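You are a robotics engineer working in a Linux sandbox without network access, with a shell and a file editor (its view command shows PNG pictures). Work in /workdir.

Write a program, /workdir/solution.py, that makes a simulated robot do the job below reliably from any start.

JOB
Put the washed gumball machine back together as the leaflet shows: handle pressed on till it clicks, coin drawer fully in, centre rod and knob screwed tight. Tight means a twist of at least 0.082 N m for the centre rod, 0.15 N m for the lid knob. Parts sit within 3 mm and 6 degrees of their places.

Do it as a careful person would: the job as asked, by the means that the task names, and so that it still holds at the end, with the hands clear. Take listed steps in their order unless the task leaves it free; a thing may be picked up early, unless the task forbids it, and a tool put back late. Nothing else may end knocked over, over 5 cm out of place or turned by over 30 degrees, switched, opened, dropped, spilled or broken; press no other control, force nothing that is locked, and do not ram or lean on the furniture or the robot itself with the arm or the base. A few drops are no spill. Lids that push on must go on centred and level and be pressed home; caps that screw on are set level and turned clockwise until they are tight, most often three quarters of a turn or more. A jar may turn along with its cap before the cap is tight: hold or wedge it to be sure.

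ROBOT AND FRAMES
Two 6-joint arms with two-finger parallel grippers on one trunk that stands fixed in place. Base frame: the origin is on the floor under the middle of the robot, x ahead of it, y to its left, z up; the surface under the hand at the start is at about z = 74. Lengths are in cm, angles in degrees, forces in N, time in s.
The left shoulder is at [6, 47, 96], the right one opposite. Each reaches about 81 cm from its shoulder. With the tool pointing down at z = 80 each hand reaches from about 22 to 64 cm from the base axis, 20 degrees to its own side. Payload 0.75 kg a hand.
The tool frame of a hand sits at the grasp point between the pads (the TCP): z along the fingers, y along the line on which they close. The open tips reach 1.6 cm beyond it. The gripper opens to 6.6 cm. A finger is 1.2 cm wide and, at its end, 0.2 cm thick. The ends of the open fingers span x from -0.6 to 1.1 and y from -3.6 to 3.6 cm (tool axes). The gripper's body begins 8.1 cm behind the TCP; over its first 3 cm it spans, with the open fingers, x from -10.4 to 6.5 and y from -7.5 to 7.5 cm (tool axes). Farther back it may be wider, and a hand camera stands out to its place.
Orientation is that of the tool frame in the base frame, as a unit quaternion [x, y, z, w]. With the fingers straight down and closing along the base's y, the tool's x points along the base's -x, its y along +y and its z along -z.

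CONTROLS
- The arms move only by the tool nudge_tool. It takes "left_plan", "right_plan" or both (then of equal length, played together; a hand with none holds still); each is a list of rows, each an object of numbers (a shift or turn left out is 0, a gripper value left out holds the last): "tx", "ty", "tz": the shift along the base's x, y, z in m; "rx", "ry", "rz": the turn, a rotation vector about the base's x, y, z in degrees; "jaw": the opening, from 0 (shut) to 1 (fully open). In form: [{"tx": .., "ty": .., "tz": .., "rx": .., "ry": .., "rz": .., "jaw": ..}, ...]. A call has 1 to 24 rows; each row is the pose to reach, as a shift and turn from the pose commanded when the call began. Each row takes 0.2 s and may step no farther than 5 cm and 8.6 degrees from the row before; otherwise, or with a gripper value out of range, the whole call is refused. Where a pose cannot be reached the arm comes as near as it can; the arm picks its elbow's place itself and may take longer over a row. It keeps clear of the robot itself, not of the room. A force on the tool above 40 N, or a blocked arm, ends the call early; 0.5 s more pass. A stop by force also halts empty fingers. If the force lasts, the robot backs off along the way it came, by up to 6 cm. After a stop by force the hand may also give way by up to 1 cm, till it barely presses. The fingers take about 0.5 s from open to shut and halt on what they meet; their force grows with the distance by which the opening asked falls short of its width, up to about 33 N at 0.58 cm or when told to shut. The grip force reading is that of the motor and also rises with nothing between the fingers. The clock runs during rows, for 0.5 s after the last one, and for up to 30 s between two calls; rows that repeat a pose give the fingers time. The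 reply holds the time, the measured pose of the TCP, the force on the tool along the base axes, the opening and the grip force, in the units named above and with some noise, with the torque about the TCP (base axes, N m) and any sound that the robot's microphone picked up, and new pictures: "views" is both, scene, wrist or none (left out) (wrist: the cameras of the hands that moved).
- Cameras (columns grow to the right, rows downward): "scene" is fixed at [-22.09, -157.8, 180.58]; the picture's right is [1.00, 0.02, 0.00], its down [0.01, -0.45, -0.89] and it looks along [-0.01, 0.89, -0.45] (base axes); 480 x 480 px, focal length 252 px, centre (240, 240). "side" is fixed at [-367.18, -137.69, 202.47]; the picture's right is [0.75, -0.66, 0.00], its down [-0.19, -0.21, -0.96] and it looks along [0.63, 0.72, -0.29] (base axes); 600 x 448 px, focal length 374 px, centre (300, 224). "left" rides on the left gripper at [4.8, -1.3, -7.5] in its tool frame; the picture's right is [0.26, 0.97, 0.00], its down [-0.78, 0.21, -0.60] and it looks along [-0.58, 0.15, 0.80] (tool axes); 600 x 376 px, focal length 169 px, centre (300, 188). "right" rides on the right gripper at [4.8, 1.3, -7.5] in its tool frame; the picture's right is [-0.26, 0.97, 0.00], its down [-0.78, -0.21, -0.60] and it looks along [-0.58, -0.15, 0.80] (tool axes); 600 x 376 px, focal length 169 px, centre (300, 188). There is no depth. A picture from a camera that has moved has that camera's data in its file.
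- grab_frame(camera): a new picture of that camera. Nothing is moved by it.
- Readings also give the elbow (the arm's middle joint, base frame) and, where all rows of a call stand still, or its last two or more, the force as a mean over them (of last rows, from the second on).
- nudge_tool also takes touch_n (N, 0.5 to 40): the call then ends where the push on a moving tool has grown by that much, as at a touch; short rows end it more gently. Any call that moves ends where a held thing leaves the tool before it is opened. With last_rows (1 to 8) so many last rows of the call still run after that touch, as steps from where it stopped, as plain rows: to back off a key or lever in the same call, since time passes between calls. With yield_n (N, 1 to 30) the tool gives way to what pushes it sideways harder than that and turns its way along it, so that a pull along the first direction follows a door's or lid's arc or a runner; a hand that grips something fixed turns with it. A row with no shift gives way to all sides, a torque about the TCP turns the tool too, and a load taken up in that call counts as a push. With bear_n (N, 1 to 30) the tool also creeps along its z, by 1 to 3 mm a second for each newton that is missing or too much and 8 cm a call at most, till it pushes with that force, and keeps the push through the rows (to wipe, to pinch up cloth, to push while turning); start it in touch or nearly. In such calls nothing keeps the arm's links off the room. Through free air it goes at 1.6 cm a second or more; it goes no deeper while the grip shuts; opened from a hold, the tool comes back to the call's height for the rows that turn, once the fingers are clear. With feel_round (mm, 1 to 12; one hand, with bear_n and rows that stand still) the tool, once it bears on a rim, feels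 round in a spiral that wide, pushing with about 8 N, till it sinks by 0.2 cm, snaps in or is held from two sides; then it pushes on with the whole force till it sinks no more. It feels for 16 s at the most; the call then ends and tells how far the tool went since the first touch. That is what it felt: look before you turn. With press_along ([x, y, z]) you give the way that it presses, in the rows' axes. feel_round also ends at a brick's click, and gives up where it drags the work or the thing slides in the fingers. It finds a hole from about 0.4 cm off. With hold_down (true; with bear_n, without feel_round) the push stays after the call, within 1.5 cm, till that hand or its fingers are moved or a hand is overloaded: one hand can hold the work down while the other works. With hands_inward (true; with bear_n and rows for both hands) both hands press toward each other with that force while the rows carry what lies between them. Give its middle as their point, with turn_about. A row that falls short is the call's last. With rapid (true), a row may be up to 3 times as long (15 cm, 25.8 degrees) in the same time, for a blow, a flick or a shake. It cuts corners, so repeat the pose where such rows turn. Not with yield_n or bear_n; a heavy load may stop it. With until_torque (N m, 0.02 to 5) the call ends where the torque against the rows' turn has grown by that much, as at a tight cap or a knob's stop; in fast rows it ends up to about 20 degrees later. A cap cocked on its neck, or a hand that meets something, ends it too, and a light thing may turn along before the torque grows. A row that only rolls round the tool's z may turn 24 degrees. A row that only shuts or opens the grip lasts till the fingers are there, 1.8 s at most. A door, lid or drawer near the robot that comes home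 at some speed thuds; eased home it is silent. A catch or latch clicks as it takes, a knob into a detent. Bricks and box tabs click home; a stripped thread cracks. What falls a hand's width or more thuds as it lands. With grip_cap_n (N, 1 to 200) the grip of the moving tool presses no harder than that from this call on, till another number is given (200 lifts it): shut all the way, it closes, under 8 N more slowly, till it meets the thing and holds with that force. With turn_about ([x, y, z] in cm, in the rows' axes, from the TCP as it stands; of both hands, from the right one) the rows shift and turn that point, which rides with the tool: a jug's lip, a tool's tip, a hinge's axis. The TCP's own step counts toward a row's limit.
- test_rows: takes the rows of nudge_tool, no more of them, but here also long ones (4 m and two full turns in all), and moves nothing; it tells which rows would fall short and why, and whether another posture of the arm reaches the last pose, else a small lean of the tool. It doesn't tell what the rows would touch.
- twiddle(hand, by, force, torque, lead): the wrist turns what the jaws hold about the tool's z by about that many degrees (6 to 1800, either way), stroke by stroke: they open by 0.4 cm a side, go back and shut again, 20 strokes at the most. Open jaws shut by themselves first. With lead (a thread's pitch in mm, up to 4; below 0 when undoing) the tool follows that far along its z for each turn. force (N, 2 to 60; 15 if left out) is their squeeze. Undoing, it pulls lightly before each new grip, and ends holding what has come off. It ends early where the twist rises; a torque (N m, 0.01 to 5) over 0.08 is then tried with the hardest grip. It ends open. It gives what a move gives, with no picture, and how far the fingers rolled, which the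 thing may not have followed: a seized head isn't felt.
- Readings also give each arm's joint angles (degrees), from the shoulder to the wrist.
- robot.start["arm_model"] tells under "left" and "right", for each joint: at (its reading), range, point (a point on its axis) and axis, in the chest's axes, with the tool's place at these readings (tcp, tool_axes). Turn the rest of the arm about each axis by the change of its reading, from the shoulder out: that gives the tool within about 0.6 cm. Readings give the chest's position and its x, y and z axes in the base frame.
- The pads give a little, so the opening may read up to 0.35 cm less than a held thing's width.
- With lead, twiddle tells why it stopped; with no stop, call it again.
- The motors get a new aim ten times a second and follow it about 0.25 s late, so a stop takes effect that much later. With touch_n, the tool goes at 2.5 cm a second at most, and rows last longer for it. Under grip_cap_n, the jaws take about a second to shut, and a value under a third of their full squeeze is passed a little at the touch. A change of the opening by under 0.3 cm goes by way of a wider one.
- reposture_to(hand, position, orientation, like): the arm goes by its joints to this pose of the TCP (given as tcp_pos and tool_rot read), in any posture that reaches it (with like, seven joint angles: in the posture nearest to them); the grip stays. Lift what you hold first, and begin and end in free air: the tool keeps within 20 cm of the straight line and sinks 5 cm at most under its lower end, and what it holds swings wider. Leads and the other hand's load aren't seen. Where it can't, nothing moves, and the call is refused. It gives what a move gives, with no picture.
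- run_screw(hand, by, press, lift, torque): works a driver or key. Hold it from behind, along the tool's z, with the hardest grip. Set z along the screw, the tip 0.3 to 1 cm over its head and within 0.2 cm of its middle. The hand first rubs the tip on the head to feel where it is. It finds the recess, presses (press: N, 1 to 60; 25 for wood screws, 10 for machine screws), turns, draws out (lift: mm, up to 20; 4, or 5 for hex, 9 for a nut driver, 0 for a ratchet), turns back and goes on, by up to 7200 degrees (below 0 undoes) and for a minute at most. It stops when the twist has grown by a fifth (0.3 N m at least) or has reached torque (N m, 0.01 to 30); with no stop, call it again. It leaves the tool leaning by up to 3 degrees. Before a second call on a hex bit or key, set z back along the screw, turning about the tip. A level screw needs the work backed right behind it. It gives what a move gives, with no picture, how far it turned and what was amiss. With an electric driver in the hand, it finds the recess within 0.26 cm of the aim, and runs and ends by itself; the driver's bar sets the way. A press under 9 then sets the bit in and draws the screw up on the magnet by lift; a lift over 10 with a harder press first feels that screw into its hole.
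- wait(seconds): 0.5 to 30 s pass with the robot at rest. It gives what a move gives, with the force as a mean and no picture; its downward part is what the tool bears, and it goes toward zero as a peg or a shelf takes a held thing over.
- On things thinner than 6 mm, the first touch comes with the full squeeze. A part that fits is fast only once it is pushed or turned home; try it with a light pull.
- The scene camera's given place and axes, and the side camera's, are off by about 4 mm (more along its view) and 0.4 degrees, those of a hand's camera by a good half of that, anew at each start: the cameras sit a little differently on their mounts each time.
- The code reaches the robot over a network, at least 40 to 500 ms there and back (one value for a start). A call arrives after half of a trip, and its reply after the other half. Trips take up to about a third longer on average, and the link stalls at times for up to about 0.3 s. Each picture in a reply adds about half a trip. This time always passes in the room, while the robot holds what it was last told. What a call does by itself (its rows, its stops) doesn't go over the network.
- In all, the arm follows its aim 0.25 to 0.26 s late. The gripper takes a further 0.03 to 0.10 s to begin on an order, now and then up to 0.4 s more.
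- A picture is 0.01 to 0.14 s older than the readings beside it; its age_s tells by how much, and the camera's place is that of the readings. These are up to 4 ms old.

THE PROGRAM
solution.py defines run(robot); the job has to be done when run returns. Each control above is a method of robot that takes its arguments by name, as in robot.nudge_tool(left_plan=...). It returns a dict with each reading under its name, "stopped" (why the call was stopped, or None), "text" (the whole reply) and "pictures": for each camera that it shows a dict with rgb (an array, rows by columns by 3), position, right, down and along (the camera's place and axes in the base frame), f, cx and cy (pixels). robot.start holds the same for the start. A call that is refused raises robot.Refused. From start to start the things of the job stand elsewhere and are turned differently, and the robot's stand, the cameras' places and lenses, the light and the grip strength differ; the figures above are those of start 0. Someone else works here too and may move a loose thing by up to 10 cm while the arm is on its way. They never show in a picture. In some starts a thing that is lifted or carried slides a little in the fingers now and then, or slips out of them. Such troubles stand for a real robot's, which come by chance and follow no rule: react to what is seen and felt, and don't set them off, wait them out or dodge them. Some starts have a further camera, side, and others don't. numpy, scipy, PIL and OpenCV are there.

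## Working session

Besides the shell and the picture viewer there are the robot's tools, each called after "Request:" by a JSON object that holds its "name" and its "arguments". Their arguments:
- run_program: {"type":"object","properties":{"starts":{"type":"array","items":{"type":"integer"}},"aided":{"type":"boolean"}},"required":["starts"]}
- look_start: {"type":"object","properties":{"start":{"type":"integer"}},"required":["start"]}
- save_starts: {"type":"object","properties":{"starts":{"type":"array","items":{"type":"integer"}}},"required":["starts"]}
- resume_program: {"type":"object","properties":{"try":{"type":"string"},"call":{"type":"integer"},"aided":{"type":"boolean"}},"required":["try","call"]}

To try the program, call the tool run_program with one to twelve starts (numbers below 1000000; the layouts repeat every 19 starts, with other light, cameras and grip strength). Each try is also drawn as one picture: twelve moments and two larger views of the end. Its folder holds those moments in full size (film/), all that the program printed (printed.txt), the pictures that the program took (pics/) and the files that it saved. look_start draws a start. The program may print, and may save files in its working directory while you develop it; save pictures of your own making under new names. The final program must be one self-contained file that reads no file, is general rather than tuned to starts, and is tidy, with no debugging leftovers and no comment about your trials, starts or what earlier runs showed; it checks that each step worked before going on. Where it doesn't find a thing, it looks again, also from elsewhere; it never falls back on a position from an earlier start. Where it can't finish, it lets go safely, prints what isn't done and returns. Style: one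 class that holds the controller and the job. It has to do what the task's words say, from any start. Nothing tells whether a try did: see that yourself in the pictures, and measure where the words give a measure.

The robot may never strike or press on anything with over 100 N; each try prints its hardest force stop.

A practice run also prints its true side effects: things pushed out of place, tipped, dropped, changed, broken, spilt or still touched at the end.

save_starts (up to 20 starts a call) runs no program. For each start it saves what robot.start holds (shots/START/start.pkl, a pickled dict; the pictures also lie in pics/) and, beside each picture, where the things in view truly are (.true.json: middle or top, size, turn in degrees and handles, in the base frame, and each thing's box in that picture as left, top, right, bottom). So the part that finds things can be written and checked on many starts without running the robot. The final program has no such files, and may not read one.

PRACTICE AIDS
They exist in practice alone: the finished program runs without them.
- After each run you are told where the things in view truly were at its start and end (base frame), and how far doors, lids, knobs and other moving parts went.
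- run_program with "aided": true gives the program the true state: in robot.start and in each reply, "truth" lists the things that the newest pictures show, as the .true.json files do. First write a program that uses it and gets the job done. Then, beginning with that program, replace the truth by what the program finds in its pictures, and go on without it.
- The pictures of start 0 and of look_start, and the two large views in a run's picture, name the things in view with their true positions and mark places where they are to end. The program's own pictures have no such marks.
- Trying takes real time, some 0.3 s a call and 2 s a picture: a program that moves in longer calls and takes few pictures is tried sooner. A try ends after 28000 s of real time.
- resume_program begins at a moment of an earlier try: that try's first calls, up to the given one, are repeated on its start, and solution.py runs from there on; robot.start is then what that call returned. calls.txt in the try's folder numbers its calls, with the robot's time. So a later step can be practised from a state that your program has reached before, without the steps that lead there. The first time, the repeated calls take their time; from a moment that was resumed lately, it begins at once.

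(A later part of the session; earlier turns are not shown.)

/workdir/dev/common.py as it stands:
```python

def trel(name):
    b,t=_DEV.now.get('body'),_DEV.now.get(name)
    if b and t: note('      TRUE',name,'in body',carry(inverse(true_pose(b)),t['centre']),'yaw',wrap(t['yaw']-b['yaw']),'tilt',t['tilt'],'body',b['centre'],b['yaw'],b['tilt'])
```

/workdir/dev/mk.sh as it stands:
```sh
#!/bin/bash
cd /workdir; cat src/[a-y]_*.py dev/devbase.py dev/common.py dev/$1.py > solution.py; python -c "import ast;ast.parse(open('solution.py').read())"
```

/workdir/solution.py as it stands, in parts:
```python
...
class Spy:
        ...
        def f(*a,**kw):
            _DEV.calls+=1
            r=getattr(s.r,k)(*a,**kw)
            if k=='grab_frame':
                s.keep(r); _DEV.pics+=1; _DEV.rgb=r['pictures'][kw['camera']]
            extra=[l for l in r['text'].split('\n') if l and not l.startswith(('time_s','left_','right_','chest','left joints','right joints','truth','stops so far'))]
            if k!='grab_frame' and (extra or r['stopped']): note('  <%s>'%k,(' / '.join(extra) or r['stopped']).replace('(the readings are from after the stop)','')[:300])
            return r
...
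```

```bash
cd /workdir && cat src/h_planning.py src/i_handling.py
```

```text
    # ------------------------------------------------------------ choosing grasps and places

    def stances(self, arm, name, tools, openings, way=4 * Z, close=(), body=None, careful=True):
        """For tool poses (places by grasps): the postures at them, backed off from them and shifted by way, and their cost."""
        q = postures(arm.side, np.stack([tools, tools @ shift(z=-4), pose(np.reshape(way, (-1, 1, 3))) @ tools], 2))
        room = np.where(np.nan_to_num(np.abs(q - q[..., :1, :]).max((-1, -2)), nan=99) < 60, leeway(q).min(-1), -99)
        cost = 4 * np.exp(-np.maximum(room, 0) / 9) + 3 * (q[..., 0, 4] < 0) + 0.0001 * q[..., 0, 3] ** 2
        cost = np.where(room > 1.5, cost, np.inf)
        q, cost = np.where((cost[0] <= cost[1])[..., None, None], q[0], q[1]), cost.min(0)
        obstacles = self.obstacles([name], close, body) if careful else self.obstacles(PARTS, ())[1:]
        for opening in np.unique(openings):
            good = np.isfinite(cost) & (openings == opening)
            if good.any():
                free = self.clearance(arm, q[good], hand_balls(arm.side, opening), obstacles, alone=True)[1].min((1, 2))
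                cost[good] += np.where(free > 0.2, 3 * np.exp(-np.maximum(free, 0) / 0.7), np.inf)
        return q, cost

    def takings(self, arm, name, places, choice):
        """Stances for taking a part from the table, or from where it lies askew in the machine."""
        close = ['body'] + self.fitted if self.in_machine(name) else []
        q, cost = self.stances(arm, name, places[:, None] @ choice.approach, choice.opening, self.way_out(name), close)
        return q, cost + choice.cost

    def in_machine(self, name):
        there = (inverse(self.where('body')) @ self.where(name))[:3, 3]
        return name != 'body' and there[2] > 0.3 and norm(there[:2]) < SWEEP

    def way_out(self, name):
        """The shift that frees a part from where it lies."""
        if not self.in_machine(name):
            return Z * (5 if name == 'rod' else 3)
        body, door = self.where('body'), ENTRIES[name]
        out = (inverse(body) @ self.where(name) - PARTS[name].seat)[:3, 3] @ door.way
        return body[:3, :3] @ door.way * max(door.clear + 2 - out, 2)

    def fittings(self, arm, name, body):
        """For each final grasp of a part: the best turn of its seat, the postures there, and their cost."""
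        choice, door, turns, seat = GRASPS[name][GRASPS[name].final], ENTRIES[name], symmetries(name), PARTS[name].seat
        machine, way = ['body'] + self.fitted, door.way * (door.clear + 2)
        q, cost = self.stances(arm, name, (body @ turns @ seat)[:, None] @ choice.tool, choice.opening, body[:3, :3] @ way, machine, body)
        cost[self.room_for(name, body @ pose(np.outer([0, 0.5, 1], way)) @ seat, machine).min() < 0.4] = np.inf
        cost += np.nan_to_num(stiffness_cost(q[..., 0, :]) / 2)
        if name in THREADS:
            cost += np.nan_to_num(SIDES[arm.side] * q[..., 0, 5] / 150 + 1) * (choice.lean == 0)
        if name == 'handle':
            for n, k in zip(*np.nonzero(np.isfinite(cost))):
                cost[n, k] += max(self.plan_brace(self.other(arm), body, q[n, k, 0]).cost - 6, 0)
        best, each = cost.argmin(0), np.arange(len(choice))
        return turns[best], q[best, each], cost[best, each]

    def plan_brace(self, arm, body, busy):
        """How this arm can hold the body by its wall while the other one has the posture busy."""
        choice = GRASPS['body'][GRASPS['body'].tool[:, 1, 3] > -3]
        q, cost = (v[0] for v in self.stances(arm, 'body', (body @ choice.tool)[None], choice.opening, Z, self.fitted, body))
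        cost += choice.cost + 3 * (np.abs(choice.tool[:, 0, 3]) > 3)
        theirs, sizes = arm_balls(self.other(arm).side, busy, hand_balls(self.other(arm).side, 4))
        for k in np.flatnonzero(np.isfinite(cost)):
            own, radii = arm_balls(arm.side, q[k], hand_balls(arm.side, 3))
            cost[k] += np.inf if (norm(own[..., None, :] - theirs) - sizes - radii[:, None]).min() < 3 else 0
        k = cost.argmin()
        return SimpleNamespace(arm=arm, grasp=choice[k], before=q[k, 1], cost=cost[k])

    def plan_fitting(self, name, body, places=None):
        """For each place of a part, the cheapest way to take it from there into the machine in one grasp."""
        places, choice = self.where(name)[None] if places is None else places, GRASPS[name][GRASPS[name].final]
        plans = [SimpleNamespace(cost=np.inf)] * len(places)
        for arm in self.arms.values():
            turns, there, cost = self.fittings(arm, name, body)
            cost += [self.setbacks.count((arm.side, grasp.tool.tobytes())) for grasp in choice]
            good = np.argsort(cost + choice.cost)[:min(np.isfinite(cost).sum(), 5000 // len(places))]
            q, total = self.takings(arm, name, places, choice[good]) if len(good) else ((), ())
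            for n, row in enumerate(total):
                k = (row + cost[good]).argmin()
                if row[k] + cost[good[k]] < plans[n].cost:
                    plans[n] = SimpleNamespace(arm=arm, grasp=choice[good[k]], before=q[n, k, 1], turn=turns[good[k]],
                                               there=there[good[k], 2], cost=row[k] + cost[good[k]])
        return plans

    def room_for(self, name, places, skip=()):
        """How far a part would be from other things at each of these places."""
        balls = balls_of(PARTS[name].solids)
        points = carry(places, balls[:, :3])
        return np.min([(distance_to(block, carry(inverse(place), points)) - balls[:, 3]).min(-1)
                       for place, block, _ in self.obstacles([name, *skip])[1:]], 0)

    def plan_move(self, name, body, avoid=np.zeros((0, 3))):
        """The best way to put a part down elsewhere, from where it can go into the machine; avoid lists circles (x, y, radius)."""
        x, y, angle = self.random.uniform((22, -60, 0), (66, 60, 360), (3000, 3)).T
        places = shift(x, y, self.estimate[36]) @ spin(Z, angle)
        near, far = np.sort([norm(places[:, :2, 3] - shoulder(side)[:2]) for side in SIDES], 0)
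        places = places[(near > 22) & (near < 62) & self.on_table(places, PARTS[name].reach)]
        room = np.minimum(self.room_for(name, places),
                          (norm(places[:, None, :2, 3] - avoid[:, :2]) - avoid[:, 2]).min(1, initial=99) - PARTS[name].reach)
        keep = np.flatnonzero(room > 1.5)[:700 if name in SIDE_PARTS else 200]
        if not len(keep):
            return SimpleNamespace(cost=np.inf)
        places, plans = places[keep], []
        later = np.minimum([plan.cost for plan in self.plan_fitting(name, body, places)], 14 + 0.1 * np.abs(places[:, 1, 3]))
        later += 3 * np.exp(-room[keep] / 2) + 0.02 * norm((places - self.where(name))[:, :3, 3])
        for arm in self.arms.values():
            q, cost = (v[0] for v in self.takings(arm, name, self.where(name)[None], GRASPS[name]))
            good = np.argsort(cost)[:min(np.isfinite(cost).sum(), 24)]
            best = np.argsort(later + np.maximum(norm(places[:, :2, 3] - shoulder(arm.side)[:2]) - 60, 0) ** 2 / 12)[:150]
            if len(good):
                there, total = self.stances(arm, name, places[best, None] @ GRASPS[name].tool[good], GRASPS[name].opening[good])
                total += cost[good] + later[best, None]
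                n, k = np.unravel_index(total.argmin(), total.shape)
                plans.append(SimpleNamespace(arm=arm, grasp=GRASPS[name][good[k]], before=q[good[k], 1], target=places[best[n]],
                                             there=there[n, k, 2], cost=total[n, k]))
        return min(plans, key=lambda plan: plan.cost, default=SimpleNamespace(cost=np.inf))

    def hindrances(self, name, stances):
        """What a stance for this part costs at best if loose parts may be cleared away, those parts, and circles to keep
        them out of. The function stances gives an arm's postures and their costs."""
        def best():
            options = [(arm, *stances(arm)) for arm in self.arms.values()]
            return min(((cost.min(), arm, q[cost.argmin()]) for arm, q, cost in options), key=lambda option: option[0])

        cost, ignored = best()[0], self.ignored
        if cost > 5:
            loose = [other for other in self.lying() if other not in (name, 'body', 'rod', 'rest', *ignored)]
            self.ignored = ignored + loose
            cleared, arm, q = best()
            self.ignored = ignored
            if cleared + 4 < cost:
                middles, radii = arm_balls(arm.side, q, hand_balls(arm.side, 5))
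                balls = np.c_[middles.reshape(-1, 3), np.tile(radii, len(q))]
                hits = [other for other in loose if min((distance_to(block, carry(inverse(self.where(other)), balls[:, :3]))
                                                         - balls[:, 3]).min() for block in PARTS[other].solids) < 1]
                return cleared + 2.5 * len(hits), hits, balls[balls[:, 2] - balls[:, 3] < TABLE + 10][:, [0, 1, 3]]
        return cost, [], np.zeros((0, 3))

    def ease_of_fitting(self, name, bodies):
        """Rough cost of fitting a part for each pose of the body, with a price for having to put it down on the way."""
        choice, door, costs = GRASPS[name][GRASPS[name].final], ENTRIES[name], []
        for arm in self.arms.values():
            taking = np.minimum(self.takings(arm, name, self.where(name)[None], choice)[1], 5 + choice.cost)
            fitting = self.stances(arm, name, (bodies @ PARTS[name].seat)[:, None] @ choice.tool, choice.opening,
                                   bodies[:, :3, :3] @ door.way * (door.clear + 2), careful=False)[1]
            costs.append((taking + fitting).min(1))
        return np.minimum(np.min(costs, 0), 30)

    def in_the_way(self, bodies):
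        """For each loose part, whether the body with what is fitted to it would touch it at these poses."""
        balls = np.concatenate([np.c_[carry(PARTS[name].seat, b[:, :3]), b[:, 3]] for name in ['body'] + self.fitted
                                for b in [balls_of(PARTS[name].solids)]])
        balls = balls[balls[:, 2] < 4]
        points = carry(bodies, balls[:, :3])
        return {name: np.min([(distance_to(block, carry(inverse(self.where(name)), points)) - balls[:, 3]).min(-1)
                              for block in PARTS[name].solids], 0) < (2.5 if name == 'globe' else 1.3)
                for name in self.lying() if name != 'body'}

    def plan_station(self, names):
        """Where the body should stand for fitting these parts: its poses on the way there, and the parts in that way."""
        now, sides = self.where('body'), [name for name in names if name in SIDE_PARTS]
        x, y, angle = grid(np.arange(31, 58, 2.5), np.arange(-21, 22, 3.5), np.arange(-180, 180, 15) if sides else [0, -20, 20])
        steps = np.r_[np.zeros((1, 3)), np.c_[x - now[0, 3], y - now[1, 3], angle]]
        bodies = shift(*steps[:, :2].T) @ now @ spin(Z, steps[:, 2])
        near, far = np.sort([norm(bodies[:, :2, 3] - shoulder(side)[:2]) for side in SIDES], 0)
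        cost = (np.maximum(near - 51, 0) ** 2 / 6 + np.maximum(far - 59, 0) ** 2 / 20) * (0.25 if sides else 1)
        cost += 0.04 * norm(steps[:, :2]) + 0.006 * np.abs(steps[:, 2]) + steps.any(1) * (2.5 + 99 * ~self.on_table(bodies, 7))
        for name in SIDE_PARTS:
            if name not in self.fitted:
                cost += self.ease_of_fitting(name, bodies) * (1 if name in names else 0.15)
        blocked = self.in_the_way(bodies)
        rough = cost + sum((20 if name in ('rest', 'rod') else 2.5) * hit for name, hit in blocked.items()) * steps.any(1)
        best = SimpleNamespace(cost=np.inf)
        for k in np.argsort(rough)[:120]:
            if rough[k] >= best.cost:
                break
            part, ways = np.linspace(0, 1, 2 + int(norm(steps[k, :2]) / 1.5 + abs(steps[k, 2]) / 10)) if k else np.zeros(1), []
            for turned in (part, np.clip(2 * part - 1, 0, 1), np.clip(2 * part, 0, 1)):
                way = shift(*np.outer(steps[k, :2], part)) @ now @ spin(Z, turned * steps[k, 2])
                hits = [name for name, hit in self.in_the_way(way).items() if hit[1:].sum() > hit[0] * min(3, len(way) - 1)]
                ways.append(SimpleNamespace(cost=cost[k] + sum(20 if name in ('rest', 'rod') else 2.5 for name in hits), way=way, hits=hits))
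            station = min(ways, key=lambda option: option.cost)
            self.ignored = station.hits
            for name in sides:
                if station.cost < best.cost:
                    station.cost += np.clip(self.hindrances(name, lambda arm: self.fittings(arm, name, bodies[k])[1:])[0] - 3, 0, 20)
            self.ignored = []
            best = min(best, station, key=lambda option: option.cost)
        return best

    def plan_drag(self, way):
        """The grasp on the body's wall that takes it farthest along its way."""
        plans, choice = [], GRASPS['body']
        choice = choice[choice.tool[:, 1, 3] > -3] if 'chute' in self.fitted else choice
        for arm in self.arms.values():
            tools = way[:, None] @ choice.tool
            q, cost = self.stances(arm, 'body', tools, choice.opening, Z, self.fitted, careful=False)
            cost[0] = self.stances(arm, 'body', tools[:1], choice.opening, Z, self.fitted)[1][0]
            smooth = np.abs(np.diff(q[:, :, 0], axis=0, prepend=q[:1, :, 0])).max(-1) < 40
            good = np.cumprod(np.isfinite(cost) & smooth, 0).astype(bool)
            total = np.where(good, cost + stiffness_cost(q[:, :, 0]), 0).max(0) + choice.cost + 20 * (1 - good.mean(0)) + 99 * ~good[1]
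            k = total.argmin()
            plans.append(SimpleNamespace(arm=arm, grasp=choice[k], before=q[0, k, 1], way=way[good[:, k]], cost=total[k]))
        return min(plans, key=lambda plan: plan.cost)

    def on_table(self, places, radius):
        return look_up(self.table_room, ((places[:, :2, 3] - CELLS[0, 0, :2]) / CELL)[:, ::-1]) >= radius

    # ------------------------------------------------------------ picking up and putting down

    def sight(self, arm, name, doubt=None, needed=True):
        """Takes a picture and gives the part's pose; doubt tells how far it may have been pushed since the last look."""
        if doubt:
            self.new_spot(name, self.where(name), doubt)
        view = arm.view = self.picture(arm)
        if arm.held:
            self.check_held(view)
        place, spot = self.measure(view, name), self.spots[name]
        if place is None and name == 'body' and arm.held not in HANGING:
            self.new_spot(name, self.where(name), (0.9, 0.9, 7))
            place = self.measure(view, name)
        if place is None:
            self.spots[name] = spot
            if needed:
                self.lose(name, 'is not where it was')
        if not arm.job:
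            self.watch(view, name)
        return self.where(name) if place is None else place

    def check_held(self, view, doubt=None):
        arm = self.arms[view.side]
        if not self.measure_held(view, doubt) and arm.gap < 0.6 * arm.held_gap:
            name, arm.held = arm.held, None
            self.lose(name, 'is not in the hand')

    def take(self, name, plan):
        """Shuts the fingers on a part."""
        arm, grasp, self.views = plan.arm, plan.grasp, []
        if not self.other(arm).held:
            self.park(self.other(arm))
        self.travel(arm, plan.before, grasp.opening)
        for back in (1.8, 0):
            place = self.sight(arm, name) @ grasp.approach @ inverse(grasp.tool)
            if self.lost and not self.other(arm).held:
                raise RuntimeError('something has been moved')
            self.slide(arm, place @ grasp.tool @ shift(z=-back))
        self.settle(arm, place @ grasp.tool, within=0.08, tries=5)
        self.grip(arm, 0)
        arm.grasp = grasp
        if not max(-0.45, 0.05 - grasp.width) < arm.gap - grasp.width < (1 if name == 'body' else 0.35):
            self.lose(name, 'was missed')
        pinch = pose(grasp.pinch)
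        astray = step_between(pinch, inverse(self.tool(arm)) @ place @ grasp.tool @ pinch)
        if name != 'body':
            astray *= (1, 0, 1, 0, 1, 0)  # the fingers centre and square a light part
        arm.hold = moved(pinch, astray) @ inverse(grasp.tool @ pinch)
        arm.held, arm.held_gap, arm.clearness = name, arm.gap, 0.6

    def pick(self, name, plan):
        arm, way = plan.arm, self.way_out(name)
        if not self.in_machine(name):
            self.homes[name] = self.where(name)
        self.take(name, plan)
        self.slide(arm, pose(way) @ self.tool(arm), pace=1, free=False)
        self.check_held(self.picture(arm), GRIPPED)

    def let_go(self, arm, spare=1.8, back=4):
        """Takes the load off the arm, opens the fingers and backs off."""
        self.follow(arm, self.angles(arm)[None], free=False)
        arm.held = arm.job = None
        self.grip(arm, arm.gap + spare)
        tools = self.tool(arm) @ shift(z=-np.linspace(0, back, 9))
        within_reach = np.cumprod(leeway(posture_near(arm.side, tools, self.angles(arm))) > -8).sum()
        self.slide(arm, tools[max(within_reach - 1, 0)], free=False)

    def put_down(self, arm, target, near):
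        """Stands the held part on the table; near is a posture like the one needed above the target."""
        name = arm.held
        self.travel(arm, posture_near(arm.side, shift(z=3) @ target @ inverse(arm.hold), near))
        self.check_held(self.picture(arm))
        self.slide(arm, shift(z=0.5) @ target @ inverse(arm.hold), pace=1)
        self.slide(arm, shift(z=-0.2) @ target @ inverse(arm.hold), pace=0.3, free=False)
        self.new_spot(name, self.tool(arm) @ arm.hold, (0.4, 0.4, 4), np.eye(4))
        self.let_go(arm)
        self.sight(arm, name)

    def move(self, name, plan):
        """Puts a part down elsewhere on the table."""
        if not np.isfinite(plan.cost):
            raise RuntimeError('the %s is out of reach' % PARTS[name].title)
        self.pick(name, plan)
        self.put_down(plan.arm, plan.target, plan.there)

    def drag(self, plan):
        """Draws the body over the table by its wall; it is too heavy to lift."""
        arm = plan.arm
        self.take('body', plan)
        for leg in np.array_split(plan.way[1:], -(-len(plan.way[1:]) // 5)):
            hold, path = arm.hold, [self.angles(arm)]
            for place in leg:
                path.append(posture_near(arm.side, place @ inverse(hold), path[-1]))
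            going = self.follow(arm, self.paced(arm, np.array(path), 1), free=False)
            if not (self.measure_held(self.picture(arm), spread(0.3, 0.3, 0.1, 1.5, 1.5, 6)) and going):
                break
        now = self.tool(arm) @ arm.hold
        if 0.7 < norm((leg[-1] - now)[:2, 3]) < 3:
            self.slide(arm, shift(*1.6 * (leg[-1] - now)[:2, 3]) @ self.tool(arm), pace=1, free=False)
        self.new_spot('body', self.tool(arm) @ arm.hold, (0.6, 0.6, 6))
        self.let_go(arm, 2)
        self.sight(arm, 'body')

    def bring_body(self, names):
        """Clears the way and drags the body to where these parts are easy to fit."""
        for _ in range(5):
            station = self.plan_station(names)
            if len(station.way) < 2:
                return
            for name in station.hits:
                self.move(name, self.plan_move(name, station.way[-1], np.c_[station.way[:, :2, 3], np.full(len(station.way), SWEEP)]))
            plan = self.plan_drag(station.way)
            if len(plan.way) < 2:
                raise RuntimeError('the body is out of reach')
            self.drag(plan)
            if norm((self.where('body') - station.way[-1])[:2, 3]) < 1.5 and abs(heading(inverse(self.where('body')) @ station.way[-1])) < 10:
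                return

    def make_room(self, name, stances):
        _, hits, circles = self.hindrances(name, stances)
        for other in hits:
            self.move(other, self.plan_move(other, self.where('body'), circles))

    def fetch(self, name):
        """Picks a part up so that it can be fitted, putting it down in a better place first if need be."""
        self.make_room(name, lambda arm: self.fittings(arm, name, self.where('body'))[1:])
        self.make_room(name, lambda arm: [v[0] for v in self.takings(arm, name, self.where(name)[None], GRASPS[name])])
        for limit in (7, 10, 14, np.inf):
            plan = self.plan_fitting(name, self.where('body'))[0]
            if plan.cost < limit or name == 'rod':
                break
            detour = self.plan_move(name, self.where('body'))
            if plan.cost < detour.cost + 2:
                break
            self.move(name, detour)
        if not np.isfinite(plan.cost):
            raise RuntimeError('no grasp takes the %s into the machine' % PARTS[name].title)
        self.setbacks.append((plan.arm.side, plan.grasp.tool.tobytes()))
        self.pick(name, plan)
        job = self.begin_job(name, plan)
        job.arm.hold = job.arm.hold @ spin(Z, job.grasp.about)
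        job.turn = job.turn @ job.seat @ spin(Z, job.grasp.about) @ inverse(job.seat)
        return job

    def begin_job(self, name, plan):
        plan.name, plan.door, plan.seat, plan.body, plan.arm.job = name, ENTRIES[name], PARTS[name].seat, self.where('body'), plan
        return plan
```

```bash
cd /workdir && cat src/j_fitting.py
```

```text
    # ------------------------------------------------------------ putting parts in
    # A job holds the arm, the part's name, its entry (door) and seat, and the body's frame as that arm's camera sees it,
    # with the turn that suits the hand.

    def aimed(self, job, out, aside=0, tilt=(0, 0, 0)):
        """The tool's pose that has the held part this far out of its seat."""
        nose = carry(job.seat, job.door.nose)
        return job.body @ pose(nose + job.door.way * out + aside, turn(tilt)) @ pose(-nose) @ job.seat @ inverse(job.arm.hold)

    def offset(self, job, point=(0, 0, 0)):
        """Where a point of the held part is from its place in the seat, in the body's axes."""
        return carry(inverse(job.body) @ self.tool(job.arm) @ job.arm.hold, point) - carry(job.seat, point)

    def fit_in_machine(self, view, name, place, doubt):
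        """Fits a part that should have this pose on or in the machine."""
        camera = self.camera(view)
        found = fit(view, PARTS[name].model, inverse(camera) @ place, doubt, self.blockers(view, name, inverse(camera) @ place))
        found.place = camera @ found.seen
        return found

    def review(self, job, doubt=(0.15, 0.15, 1.2)):
        """Looks at the held part and the machine."""
        body, guide = self.sight(job.arm, 'body', doubt, needed=False), job.door.guide
        if guide != 'body':
            found = self.fit_in_machine(job.arm.view, guide, body @ PARTS[guide].seat, spread(0.08, 0.4))
            if found.worth > 0.4:
                body = found.place @ inverse(PARTS[guide].seat)
        job.body = body @ job.turn

    def present(self, job):
        """Brings the held part up to its entry."""
        arm, door, first = job.arm, job.door, job.door.stages[0]
        job.body = self.where('body') @ job.turn
        self.travel(arm, posture_near(arm.side, self.aimed(job, door.clear + 2), job.there))
        self.review(job, None)
        last = max(door.gates, default=door.clear) + first.out + 0.4
        for out in [last + 2.5] * (door.clear > last + 3) + [last]:
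            self.slide(arm, self.aimed(job, out, first.aside, first.tilt), pace=1)
            self.review(job, None)

    def attempts(self, job, gate, count=16):
        """Lines the part up before a gate, each time a little aside of the last, and gives that offset."""
        arm, door, first = job.arm, job.door, job.door.stages[0]
        for attempt in range(count):
            a, b = 0.55 * attempt ** 0.55 * np.array([np.cos(2.4 * attempt), np.sin(2.4 * attempt)])
            aside = door.play * (a * np.roll(door.way, 1) + b * np.roll(door.way, 2))
            for step in door.stages[:-1]:
                self.settle(arm, self.aimed(job, gate + step.out, aside + step.aside, step.tilt), carry(arm.hold, door.nose),
                            step.within, job.body[:3, :3], free=step is first)
            yield aside
            self.slide(arm, self.aimed(job, gate + first.out + 0.3, aside + first.aside, first.tilt), pace=0.5, free=False)
        raise RuntimeError('the %s does not go in' % PARTS[job.name].title)

    def enter(self, job, gate):
        """Tries a gate with short, light pushes till the part goes in."""
        last = job.door.stages[-1]
        for aside in self.attempts(job, gate):
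            self.slide(job.arm, self.aimed(job, gate + last.out, aside + last.aside, last.tilt), pace=0.2, free=False)
            for stirred in (False, True):
                if stirred:
                    self.stir(job, gate + last.out, last.aside, last.tilt)
                self.review(job)
                if self.offset(job) @ job.door.way < gate + max(0.45 * last.out, -0.55):
                    return

    def stir(self, job, out, aside, tilt):
        """Moves the part round in a small spiral while it bears on the machine, so that it drops in."""
        arm, door, angles = job.arm, job.door, np.linspace(0, 4 * np.pi, 17)[1:, None]
        spiral = np.sin(angles / 4) * (np.cos(angles) * np.roll(door.way, 1) + np.sin(angles) * np.roll(door.way, 2))
        tools = np.array([self.aimed(job, out, aside + np.minimum(2.5 * door.play, 0.3) * way, tilt) for way in spiral])
        self.follow(arm, posture_near(arm.side, tools, self.angles(arm)), free=False)

    def push_home(self, job):
        """Slides the part along its way till it stops in its seat."""
        out = self.offset(job) @ job.door.way
        for stop in [s for s in (6, 4, 2, 0.6) if s < out - 0.6] + [-0.3, -0.6, -1]:
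            self.slide(job.arm, self.aimed(job, stop), pace=0.4, free=False)
            self.review(job, (0.25, 0.25, 2))
            if stop < 0 and self.offset(job) @ job.door.way < 0.15 - 0.1 * stop:
                return
        if self.offset(job) @ job.door.way > 0.6:
            raise RuntimeError('the %s sticks on its way in' % PARTS[job.name].title)

    def press_on(self, job):
        """Presses the handle on till it clicks, while the other hand holds the body."""
        arm, helper, clicks = job.arm, self.other(job.arm), self.clicks
        brace = self.plan_brace(helper, self.where('body'), self.angles(arm))
        if not np.isfinite(brace.cost):
            raise RuntimeError('the other hand cannot hold the body')
        self.take('body', brace)
        helper.held = None
        self.review(job, (0.3, 0.3, 3))
        for aside in self.attempts(job, job.door.gates[0]):
            self.slide(arm, self.aimed(job, 0.3, aside), pace=0.2, free=False)
            for force in (5, 9, 14):
                if self.clicks == clicks:
                    self.slide(arm, self.aimed(job, 0, aside), pace=0.3, free=False, force=-force * job.body[:3, :3] @ job.door.way)
            self.handle_clicked = self.clicks > clicks
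            if self.handle_clicked:
                break
            self.follow(arm, self.angles(arm)[None], free=False)
            self.review(job, (0.3, 0.3, 3))
        self.let_go(arm, job.door.spare)
        self.let_go(helper, 2)
        self.park(helper)

    # ------------------------------------------------------------ screwing

    def twist(self, arm):
        """The clockwise torque that the hand exerts, with the wrist's friction in it."""
        readings = []
        for _ in range(4):
            self.take_readings(self.robot.wait(seconds=0.5))
            readings.append(-np.array(self.reply[arm.side + '_moment']) @ self.tool(arm)[:3, 2])
        return np.mean(readings)

    def bear_down(self, arm, force):
        self.follow(arm, self.angles(arm)[None], free=False, force=-force * Z)

    def stroke(self, arm):
        """Turns the gripped part as far as the wrist goes. Tells whether it ran freely."""
        return self.roll(arm, 160 - SIDES[arm.side] * arm.read[5], 8.3, until_torque=0.09)

    def unwind(self, arm):
        self.roll(arm, -60 * int((SIDES[arm.side] * arm.read[5] + 165) / 60))

    def turn_on(self, job):
        """Turns a part that stands on its thread. Tells whether it has caught, so that it resists a light pull."""
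        arm = job.arm
        self.bear_down(arm, 4)
        self.stroke(arm)
        self.bear_down(arm, 0)
        before = self.tool(arm)
        self.slide(arm, shift(z=0.7) @ before, pace=0.3, free=False)
        if (self.tool(arm) - before)[2, 3] < 0.38:
            return True
        self.unwind(arm)
        self.face(job)
        return False

    def start_thread(self, job):
        start = THREADS[job.name].start
        for aside in self.attempts(job, start, 8):
            self.slide(job.arm, self.aimed(job, start - 0.3, aside), pace=0.2, free=False)
            if self.turn_on(job):
                return

    def face(self, job):
        """Takes the turn of the seat from the hand, which has rolled."""
        job.turn = spin(Z, heading(inverse(self.where('body')) @ self.tool(job.arm) @ job.arm.hold))
        self.review(job, (0.3, 0.3, 4))

    def regrip(self, job, out):
        """Opens the fingers, turns the hand back and takes the part again, which stands this far out of its seat."""
        arm, name, hold = job.arm, job.name, job.arm.hold
        self.bear_down(arm, 0)
        arm.held = None
        self.grip(arm, arm.gap + 1.3)
        self.unwind(arm)
        self.face(job)
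        found = self.fit_in_machine(arm.view, name, job.body @ shift(z=out) @ job.seat, spread(0.1, 0.1, 0.15, 0.3, 0.3, 3))
        middle = carry(found.place if found.worth > 0.4 else job.body @ job.seat, Z * job.grasp.tool[2, 3])
        arm.hold = inverse(job.grasp.tool) @ spin(Z, heading(job.grasp.tool @ hold))
        goal = self.aimed(job, max(out - 0.15, 0.25))
        goal[:2, 3] += middle[:2] - carry(goal, CENTRED * (1, 1, 0))[:2]
        self.settle(arm, goal, CENTRED, (0.07, 0.07, 0.12), tries=4)
        self.grip(arm, 0)
        if not -0.3 < arm.gap - job.grasp.width < 0.3:
            self.lose(name, 'is not on its thread')
        arm.held = name

    def tighten(self, job):
        """Turns the part on in small steps while bearing down on it, so that the machine stands still. Tells whether it is tight."""
        arm, wanted = job.arm, THREADS[job.name].tight * 1.3 + 0.06
        self.bear_down(arm, 3)
        for step in range(14):
            self.roll(arm, 2.5, 1)
            torque = self.twist(arm)
            if torque > wanted or (step > 3 and torque < 0.085):
                break
        return torque > wanted

    def screw(self, job):
        """Screws the part down, stroke by stroke, till it is tight."""
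        for strokes in range(1, 16):
            out = max(0.5 - 0.085 * strokes, 0)
            self.regrip(job, out)
            self.bear_down(job.arm, 3)
            if not self.stroke(job.arm):
                self.regrip(job, out)
                if self.tighten(job):
                    return
        raise RuntimeError('the %s does not get tight' % PARTS[job.name].title)

    # ------------------------------------------------------------ one part after the other

    def locate_in_machine(self, view, name, body, twist):
        """Fits a part at its seat, allowing for its lying askew, part of the way out or turned by about twist."""
        door, seat = ENTRIES[name], PARTS[name].seat
        tilts = [turn(6 * way) for way in (X, -X, Y, -Y)] if name not in (*SIDE_PARTS, 'rod') else []
        guesses = [pose(door.way * out) @ seat for out in (0, 0.6, 1.2, door.clear)]
        guesses += [pose(Z * 0.45) @ seat @ pose(rotation=t) for t in tilts]
        fits = [self.fit_in_machine(view, name, body @ guess, spread(0.12, 0.12, 0.12, 1.5, 1.5, twist)) for guess in guesses]
        return max(fits, key=lambda found: found.evidence + 0.06 * found.weight * (found is fits[0]))

    def inspect(self, arm, name, turned, twist=1.5, looks=range(3)):
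        """Looks for a part in the machine, from where the hand is (look 0) and from elsewhere. If it is there, that becomes
        its spot. Gives the step from its seat to it, or None; turned is the turn of that seat in the body."""
        seat, best = turned @ PARTS[name].seat, None
        for look in looks:
            if look:
                body = self.where('body')
                self.look_at(arm, carry(body @ seat, Z), body[:3, :3] @ ENTRIES[name].way if name in SIDE_PARTS else None)
            self.update_machine(name)
            body = self.sight(arm, 'body', (0.3, 0.3, 3), needed=False)
            self.update_machine()
            found = self.locate_in_machine(arm.view, name, body @ turned, twist)
            found.miss = step_between(body @ seat, found.place)
            if convincing(found) and (best is None or found.worth > best.worth or is_home(name, found.miss)):
                best = found
                if is_home(name, best.miss):
                    break
        if best:
            self.spot_in_machine(name, moved(self.where('body') @ seat, best.miss))
            return best.miss

    def find_in_machine(self, name):
        """Looks whether a lost part lies in the machine; if it has dropped right into its place, it counts as fitted."""
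        arm = min(self.arms.values(), key=lambda arm: norm((shoulder(arm.side) - self.where('body')[:3, 3])[:2]) + 99 * bool(arm.held))
        spot = self.spots[name]
        self.spot_in_machine(name, self.where('body') @ PARTS[name].seat)
        self.lost.discard(name)
        self.park(self.other(arm))
        miss = self.inspect(arm, name, np.eye(4), 1.5 if name in SIDE_PARTS else 25, (1, 2))
        if miss is None:
            self.spots[name] = spot
            self.lost.add(name)
        elif is_home(name, miss) and name not in THREADS and (name != 'handle' or self.handle_clicked):
            self.count_in(name)
        return miss is not None

    def count_in(self, name):
        self.fitted.append(name)
        self.lost.discard(name)
        self.update_machine()

    def update_machine(self, *more):
        self.machine = sampled(join(PARTS['body'].shape, *[placed(PARTS[n].seat, PARTS[n].shape) for n in {*self.fitted, *more}]), 0.4)

    def look_at(self, arm, target, facing=None):
        """Takes the camera to a new place from which it sees the target; facing is the way that the target shows."""
        q, eyes = self.viewpoints(arm, target, [15, 19, 24], [30, 45, 60, 75])
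        if not len(q):
            raise RuntimeError('there is no way to look at the machine')
        sight, now = unit(eyes - target), unit(carry(self.tool(arm), arm.mount[:3, 3]) - target)
        cost = self.effort(arm, q) + 0.15 * norm(eyes - target) + 4 * (angle_between(sight, now) < 25)
        self.travel(arm, q[(cost if facing is None else cost - 3 * sight @ facing).argmin()], OPEN)

    def install(self, name):
        """Takes a part from where it lies to its place in the machine."""
        if name in self.fitted:
            return
        self.under_way = name
        job = self.screw_in(name) if name in THREADS else self.bring_in(name)
        if name == 'handle':
            self.press_on(job)
        else:
            if name not in THREADS:
                self.push_home(job)
            self.let_go(job.arm, job.door.spare, 6 if name == 'rod' else 4)
        self.spot_in_machine(name, self.where('body') @ job.turn @ job.seat)
        miss = self.inspect(job.arm, name, job.turn)
        if miss is None:
            self.lose(name, 'is not in its place')
        if not is_home(name, miss):
            raise RuntimeError('the %s lies askew' % PARTS[name].title)
        self.count_in(name)

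    def bring_in(self, name):
        """Takes a part, unless a hand still has it, through the narrow places on its way."""
        job = next((arm.job for arm in self.arms.values() if arm.held == name), None) or self.fetch(name)
        self.present(job)
        for gate in job.door.gates if name != 'handle' else ():
            self.enter(job, gate)
        return job

    def screw_in(self, name):
        """Starts a part on its thread and screws it tight."""
        start, there = THREADS[name].start, (inverse(self.where('body') @ PARTS[name].seat) @ self.where(name))[:3, 3]
        job = None if name in self.lying() and norm(there[:2]) < 0.4 and -0.3 < there[2] < start + 0.3 else self.bring_in(name)
        if job and job.grasp.lean:
            self.settle(job.arm, self.aimed(job, start + 0.2), job.arm.hold[:3, 3], (0.05, 0.05, 0.12))
            self.slide(job.arm, self.aimed(job, start - 0.3), pace=0.2, free=False)
            self.review(job)
            if norm(self.offset(job) - Z * start) > 0.4:
                raise RuntimeError('the %s does not stand on its thread' % PARTS[name].title)
            self.spot_in_machine(name, self.where('body') @ job.turn @ shift(z=start) @ job.seat)
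            self.let_go(job.arm, back=5)
            job = None
        standing, job = job is None, job or self.take_from_above(name)
        if not (standing and self.turn_on(job)):
            self.start_thread(job)
        self.screw(job)
        return job

    def take_from_above(self, name):
        """Grips a part that stands on its thread, with the wrist's axis in line with it."""
        upright, plans = GRASPS[name][GRASPS[name].final & (GRASPS[name].lean == 0)], []
        for arm in self.arms.values():
            tools = (self.where(name) @ upright.tool)[None]
            q, cost = (v[0] for v in self.stances(arm, name, tools, upright.opening, Z, ['body'] + self.fitted))
            cost += np.nan_to_num(SIDES[arm.side] * q[:, 0, 5] / 100 + stiffness_cost(q[:, 0]))
            plans.append(SimpleNamespace(arm=arm, grasp=upright[cost.argmin()], before=q[cost.argmin(), 1], cost=cost.min()))
        plan = min(plans, key=lambda plan: plan.cost)
        if not np.isfinite(plan.cost):
            raise RuntimeError('the %s cannot be reached from above' % PARTS[name].title)
        self.take(name, plan)
        job = self.begin_job(name, plan)
        job.there = self.angles(job.arm)
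        self.face(job)
        return job
```

```bash
cd /workdir && cat src/k_finding.py src/y_job.py
```

```text
    # ------------------------------------------------------------ finding the parts

    def coverage(self, places):
        return sum((clearness(view, self.camera(view), places) for view in self.views), np.zeros(len(places)))

    def overlook(self, arm, places):
        """Takes a picture from above, from where it adds most to what was seen of these places on the table."""
        self.park(self.other(arm))
        x, y, z, azimuth, roll, lean = self.random.uniform((20, -55, 20, 0, 0, 0), (68, 55, 34, 360, 360, 40), (6000, 6)).T
        tools = shift(x, y, TABLE + z) @ spin(Z, azimuth) @ spin(Y, 180 + lean) @ spin(Z, roll)
        q = postures(arm.side, tools)[0]
        tools, q = tools[leeway(q) > 6], q[leeway(q) > 6]
        gain = clearness(arm.lens, tools @ self.mount(arm), places) @ np.exp(-1.2 * self.coverage(places))
        cost = 0.25 * self.effort(arm, q) - 4 * np.log(gain + 1e-3)
        cost[self.clearance(arm, q, self.balls(arm, 0), self.obstacles())[1].min(1) < 4] = np.inf
        self.travel(arm, q[cost.argmin()], 0)
        self.views.append(self.picture(arm))

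    def from_above(self, view, height=0.0, without=None):
        """Maps of a picture's tints at a height above the table, and of their weight, which is zero where known parts show."""
        camera = self.camera(view)
        if not hasattr(view, 'tints'):
            view.tints = tints(view, camera)
        cells = CELLS + Z * (height + self.estimate[36] - TABLE)
        uv = pixels(view, carry(inverse(camera), cells))
        covered = np.zeros_like(view.mask)
        for name in self.lying() + self.fitted * (without != 'body'):
            if name not in (without, 'globe', 'ring', *self.lost):
                covered |= silhouette(view, PARTS[name].model, inverse(camera) @ self.where(name))
        weight = clearness(view, camera, cells) ** 2 * np.isfinite(view.tints[0, 0, 0])
        return np.nan_to_num(look_up(view.tints, uv)), weight * (look_up(covered, uv, cv2.INTER_NEAREST) == 0)

    def likely_places(self, name, within):
        """The places in a map at which the pictures look most like the part, with their likeness."""
        kind, match, other, seen = LOOKS[name], 0, 0, 0.03
        for view in self.views:
            tint, weight = self.from_above(view, kind.height, name)
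            match += weight * np.exp(-0.5 * norm((tint - kind.tint) / kind.tolerance) ** 4)
            other += weight * (norm(tint / (0.6, 0.12, 0.12)) > 1)
            seen += weight
        match, other = match / seen, np.maximum(match, other) / seen
        likeness = disc_mean(match, kind.radius, kind.hole) - disc_mean(other, PARTS[name].reach + 3, PARTS[name].reach + 0.8)
        peaks = within & (likeness > 0.02) & (likeness >= cv2.dilate(likeness, round_kernel(6)))
        best = np.argsort(-likeness[peaks])[:4]
        return list(zip(CELLS[peaks][best], likeness[peaks][best]))

    def examine(self, name, place):
        """Fits the part near a place in the clearest pictures, turned every way. Gives the best turn and its fits."""
        part, doubt = PARTS[name], (0.3 if name == 'rod' else 1.2 if name in ('body', 'globe', 'plate') else 0.7)
        place = np.r_[place[:2], TABLE]
        self.new_spot(name, pose(place), (doubt, doubt, 9), shift(z=0.9 * (name == 'rod')))
        near = place + np.outer([1, -1, 0, 0], X * part.reach) / 2 + np.outer([0, 0, 1, -1], Y * part.reach) / 2 + Z
        clear = np.array([clearness(view, self.camera(view), near).mean() for view in self.views])
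        options = [SimpleNamespace(angle=a, fits=[], evidence=0) for a in np.arange(0, part.period or 1, 30)]
        for view in [self.views[k] for k in np.argsort(-clear)[:3] if clear[k] > 0.25 * clear.max()]:
            (seen,), (unsure,) = self.foresee(self.arms[view.side], view.read[None], name)
            blockers = self.blockers(view, name, seen)
            for option in options:
                turned = spin(Z, option.angle)
                found = fit(view, self.model_of(name), seen @ turned, seen_from(turned, unsure + seen_from(seen, READING_NOISE)), blockers)
                if found.worth > -0.5:
                    option.angle += heading(inverse(seen @ turned) @ found.seen) / (len(option.fits) + 1)
                    option.evidence += found.evidence
                    option.fits.append((view, found))
            ranked, options = sorted(options, key=lambda option: -option.evidence), []
            for option in ranked:
                if len(options) < 5 and all(abs(wrap(option.angle - o.angle, part.period or 360)) > 12 for o in options):
                    options.append(option)
        best = options[0]
        best.worth = np.average([0] + [f.worth for _, f in best.fits], weights=[8] + [f.weight for _, f in best.fits])
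        best.place = pose(place) @ spin(Z, best.angle)
        best.sure = best.worth > 0.45 and (name == 'rod' or all(o.evidence < 0.87 * best.evidence for o in options[1:]))
        return best

    def identify(self, name, within):
        """Looks for a part in the pictures at hand and gives it a spot if it is there. Tells whether that is beyond doubt."""
        old, results = self.spots.get(name), []
        for other in self.lying():
            if other not in (name, *self.lost):
                within = within & ~around(self.where(other)[:3, 3], 0.6 * (PARTS[other].reach + PARTS[name].reach))
        places = self.likely_places(name, within) if name != 'rod' else [(self.where('rest')[:3, 3], 1)]
        if old and all(norm((place - self.where(name)[:3, 3])[:2]) > 1.5 for place, _ in places):
            places.append((self.where(name)[:3, 3], 0.1))
        for place, likeness in places:
            bonus = 0.5 * min(likeness, 0.5)
            if not results or 0.8 + bonus > max(result.score for result in results):
                results.append(self.examine(name, place))
                results[-1].score = results[-1].worth + bonus
        best = max(results, key=lambda result: result.score, default=None)
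        if best is None or best.worth < 0.33:
            self.spots.pop(name, None)
            if old:
                self.spots[name] = old
            return False
        self.new_spot(name, best.place @ self.spots[name].lie, (2, 2, 12))
        self.lost.discard(name)
        for view, found in best.fits:
            if convincing(found):
                self.record(view, name, found)
        return best.sure

    def survey(self):
        """Looks over the table and finds the parts; doubtful ones count as lost, to be looked for more closely."""
        for arm in self.arms.values():
            half = (np.abs(CELLS[..., 0] - 50) < 30) & (np.abs(CELLS[..., 1] + 28 * SIDES[arm.side]) < 34)
            for _ in range(6):
                self.overlook(arm, CELLS[::8, ::8][half[::8, ::8]])
        self.lost = {name for name in (*LOOKS, 'rod') if not (name in LOOKS or 'rest' in self.spots) or not self.identify(name, WORK_AREA)}

    def find(self, name):
        """Looks for a lost part: first near its last place, then ever more widely."""
        last = self.where(name)[:3, 3] if name in self.spots else self.where('rest')[:3, 3] if name == 'rod' else None
        if name == self.under_way and norm(last[:2] - self.where('body')[:2, 3]) < SWEEP + 4 and self.find_in_machine(name):
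            return
        for radius in (8, 14, 14, 14, 24, 24, 24, 24) * (last is not None) + (200,) * 10:
            if name not in self.lost and radius > 14:
                break
            area = WORK_AREA & (last is None or around(last, radius))
            places = CELLS[area][::1 + area.sum() // 300]
            least_seen = places[(self.coverage(places) + 0.01 * norm(places - places.mean(0))).argmin()]
            self.overlook(self.arms['left' if least_seen[1] > 0 else 'right'], places)
            if self.identify(name, WORK_AREA & (last is None or around(last, radius + 6))):
                break
        if name in self.lost:
            raise RuntimeError('the %s is nowhere to be seen' % PARTS[name].title)
        if name == 'rest' and 'rod' in self.lying():
            self.lost.add('rod')

    def map_table(self):
        """Works out where things may be put down, and blocks off the other things that stand on the table."""
        bare, strange, seen = 0, 0, 0.003
        for view in self.views:
            tint, weight = self.from_above(view)
            bare += weight * looks_bare(tint)
            strange += weight * (norm(tint / (1.3, 0.5, 0.75)) > 1)
            seen += weight
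        profile = bare[:, 90:-90].sum(1) / seen[:, 90:-90].sum(1)
        edge = np.convolve(profile, np.repeat([1, -1], 8), 'same')[:60].argmax()
        zones = [np.any([around(self.where(name)[:3, 3], PARTS[name].reach + extra) for name in self.spots], 0) for extra in (1.5, 4)]
        free = cv2.morphologyEx(((bare > 0.5 * seen) | zones[0]).astype(np.uint8), cv2.MORPH_CLOSE, round_kernel(6))
        things = ((strange > 0.6 * seen) & ~zones[1]).astype(np.uint8)
        free[:edge + 1] = things[:edge + 3] = 0
        self.table_room = CELL * cv2.distanceTransform(free, cv2.DIST_L2, 5)
        self.backdrop, self.unknown = shift(max(self.where(name)[0, 3] for name in self.spots) + 9, 0, TABLE) @ spin(Y, 25), []
        things = cv2.morphologyEx(things, cv2.MORPH_OPEN, round_kernel(3))
        for height, cells in ((4, things), (10.5, cv2.erode(things, round_kernel(8)))):
            for i, j in product(range(0, cells.shape[0], 24), range(0, cells.shape[1], 24)):
                tile = CELLS[i:i + 24, j:j + 24][cells[i:i + 24, j:j + 24] > 0]
                if len(tile) > 8:
                    self.unknown.append(solid(*np.transpose([tile.min(0), tile.max(0)])[:2], (TABLE, TABLE + height)))

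    def watch(self, view, but):
        """Notes the parts that are no longer at their places, where the picture shows bare table."""
        camera, tint = self.camera(view), None
        for name in set(self.lying()) & set(LOOKS) - self.lost - {but}:
            kind, place = LOOKS[name], self.where(name)
            points = carry(place, arc(max(0.6 * kind.radius, kind.hole + 0.7), kind.height, pieces=16))
            if not self.in_machine(name) and norm((place - camera)[:3, 3]) < 36 and (clearness(view, camera, points) > 0.25).mean() > 0.8:
                tint = tints(view, camera) if tint is None else tint
                if looks_bare(look_up(tint, pixels(view, carry(inverse(camera), points)))).mean() > 0.6 and self.measure(view, name) is None:
                    self.lost.add(name)
                    self.views = []

    def calibrate(self, arm):
        """Looks at the body from the postures that tell most about the arm's errors."""
        self.park(self.other(arm))
        done = []
        for _ in range(3):
            q = self.viewpoints(arm, carry(self.where('body'), 5 * Z), [19, 24, 32], [35, 50, 65, 80], margin=3)[0]
            q = q[self.random.permutation(len(q))[:120]]
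            if not len(q):
                return
            seen, doubt = self.foresee(arm, self.readings_for(arm, q), 'body')
            noise = np.array([seen_from(s, READING_NOISE) + spread(0.02, 0.1) for s in seen])
            gain = np.log(np.linalg.det(np.eye(6) + np.linalg.inv(noise) @ doubt))
            done.append(q[(self.effort(arm, q) - gain + 0.15 * norm(seen[:, :3, 3]) + sum(5 * (norm(q - d) < 40) for d in done)).argmin()])
            self.travel(arm, done[-1])
            self.sight(arm, 'body')
            for name in set(self.lying()) - self.lost - {'body'}:
                if norm((self.where(name) - self.camera(arm.view))[:3, 3]) < 28:
                    self.measure(arm.view, name)

    # ------------------------------------------------------------ the job

    def free_hand(self, arm, keep='rod'):
        """Takes a held part out of the machine and stands it back where it came from. The rod cannot stand, and is kept."""
        job, name = arm.job, arm.held
        if job and name and norm(self.offset(job)) < job.door.clear + 1.5:
            before = self.tool(arm)
            self.slide(arm, pose(job.body[:3, :3] @ job.door.way * 0.8) @ before, pace=0.3, free=False)
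            if norm((self.tool(arm) - before)[:3, 3]) > 0.35:
                self.slide(arm, self.aimed(job, job.door.clear + 2), pace=0.7, free=False)
            else:
                self.new_spot(name, self.tool(arm) @ arm.hold)
                self.lost.add(name)
                name = None
        if name == 'body':
            self.new_spot(name, self.tool(arm) @ arm.hold)
            self.lost.add(name)
        if name not in (None, 'body', keep):
            target = self.homes[name]
            self.put_down(arm, target, postures(arm.side, shift(z=3) @ target @ inverse(arm.hold))[0])
        elif name != keep and self.tool(arm)[2, 3] < TABLE + 26:
            self.let_go(arm, 1.5, 3)

    def persist(self, step, *arguments):
        """Does a step; after a setback it frees the hands, looks for what was lost and tries again."""
        for setbacks in range(8):
            try:
                if setbacks:
                    for arm in sorted(self.arms.values(), key=lambda arm: bool(arm.held)):
                        self.free_hand(arm)
                if setbacks in (2, 5):
                    self.lost |= {'body', self.under_way} & set(self.lying())
                    self.views = []
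                for name in [*LOOKS, 'rod']:
                    if name in self.lost:
                        self.find(name)
                return step(*arguments)
            except (RuntimeError, ValueError, self.robot.Refused) as trouble:
                self.report(trouble)
        raise RuntimeError('too many setbacks')

    def report(self, trouble):
        print('Setback: %s.' % trouble)

    def assemble(self):
        self.persist(self.survey)
        self.persist(self.map_table)
        for arm in reversed(self.arms.values()):
            self.persist(self.calibrate, arm)
        for names in STAGES:
            for k, name in enumerate(names):
                if name in (*SIDE_PARTS, 'wheel'):
                    self.persist(self.bring_body, names[k:])
                self.persist(self.install, name)

    def work(self):
        """Does the job, or as much of it as it can, and ends with the hands empty and clear."""
        try:
            self.assemble()
        except RuntimeError:
            print('Not done:', ', '.join(PARTS[name].title for names in STAGES for name in names if name not in self.fitted))
        for arm in self.arms.values():
            try:
                if arm.held:
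                    self.free_hand(arm, keep='')
                self.park(arm)
            except (RuntimeError, ValueError, self.robot.Refused) as trouble:
                self.report(trouble)
```

```bash
cd /workdir && cat > dev/names.py <<'E'
import ast,sys,builtins,symtable
src=open(sys.argv[1] if len(sys.argv)>1 else 'solution.py').read()
top=symtable.symtable(src,'s','exec'); glob={s.get_name() for s in top.get_symbols() if s.is_assigned() or s.is_imported() or s.is_namespace()}
used=set()
def walk(t):
    for s in t.get_symbols():
        if s.is_global() and s.is_referenced():
            used.add(s.get_name())
            if s.get_name() not in glob and not hasattr(builtins,s.get_name()): print('undefined',s.get_name(),t.get_name(),t.get_lineno())
    for c in t.get_children(): walk(c)
walk(top)
print('unused globals',glob-used)
tree=ast.parse(src); meth={f.name for c in ast.walk(tree) if isinstance(c,ast.ClassDef) for f in c.body if isinstance(f,ast.FunctionDef)}
stored={n.attr for n in ast.walk(tree) if isinstance(n,ast.Attribute) and isinstance(n.ctx,ast.Store)}
kw={k.arg for n in ast.walk(tree) if isinstance(n,ast.Call) for k in n.keywords}
loaded={n.attr for n in ast.walk(tree) if isinstance(n,ast.Attribute) and isinstance(n.ctx,ast.Load)}
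for n in ast.walk(tree):
    if isinstance(n,ast.Attribute) and isinstance(n.ctx,ast.Load) and isinstance(n.value,ast.Name) and n.value.id in('self','arm','job','plan','view','found') and n.attr not in meth|stored|kw: print('attr?',n.value.id,n.attr,n.lineno)
print('unused methods',meth-loaded)
E
dev/mk.sh x10; python dev/names.py
```

```text
unused globals {'true_backdrop', 'area', 'run', 'rays', 'checkpoint'}
unused methods {'__getattr__', 'from_truth'}
```

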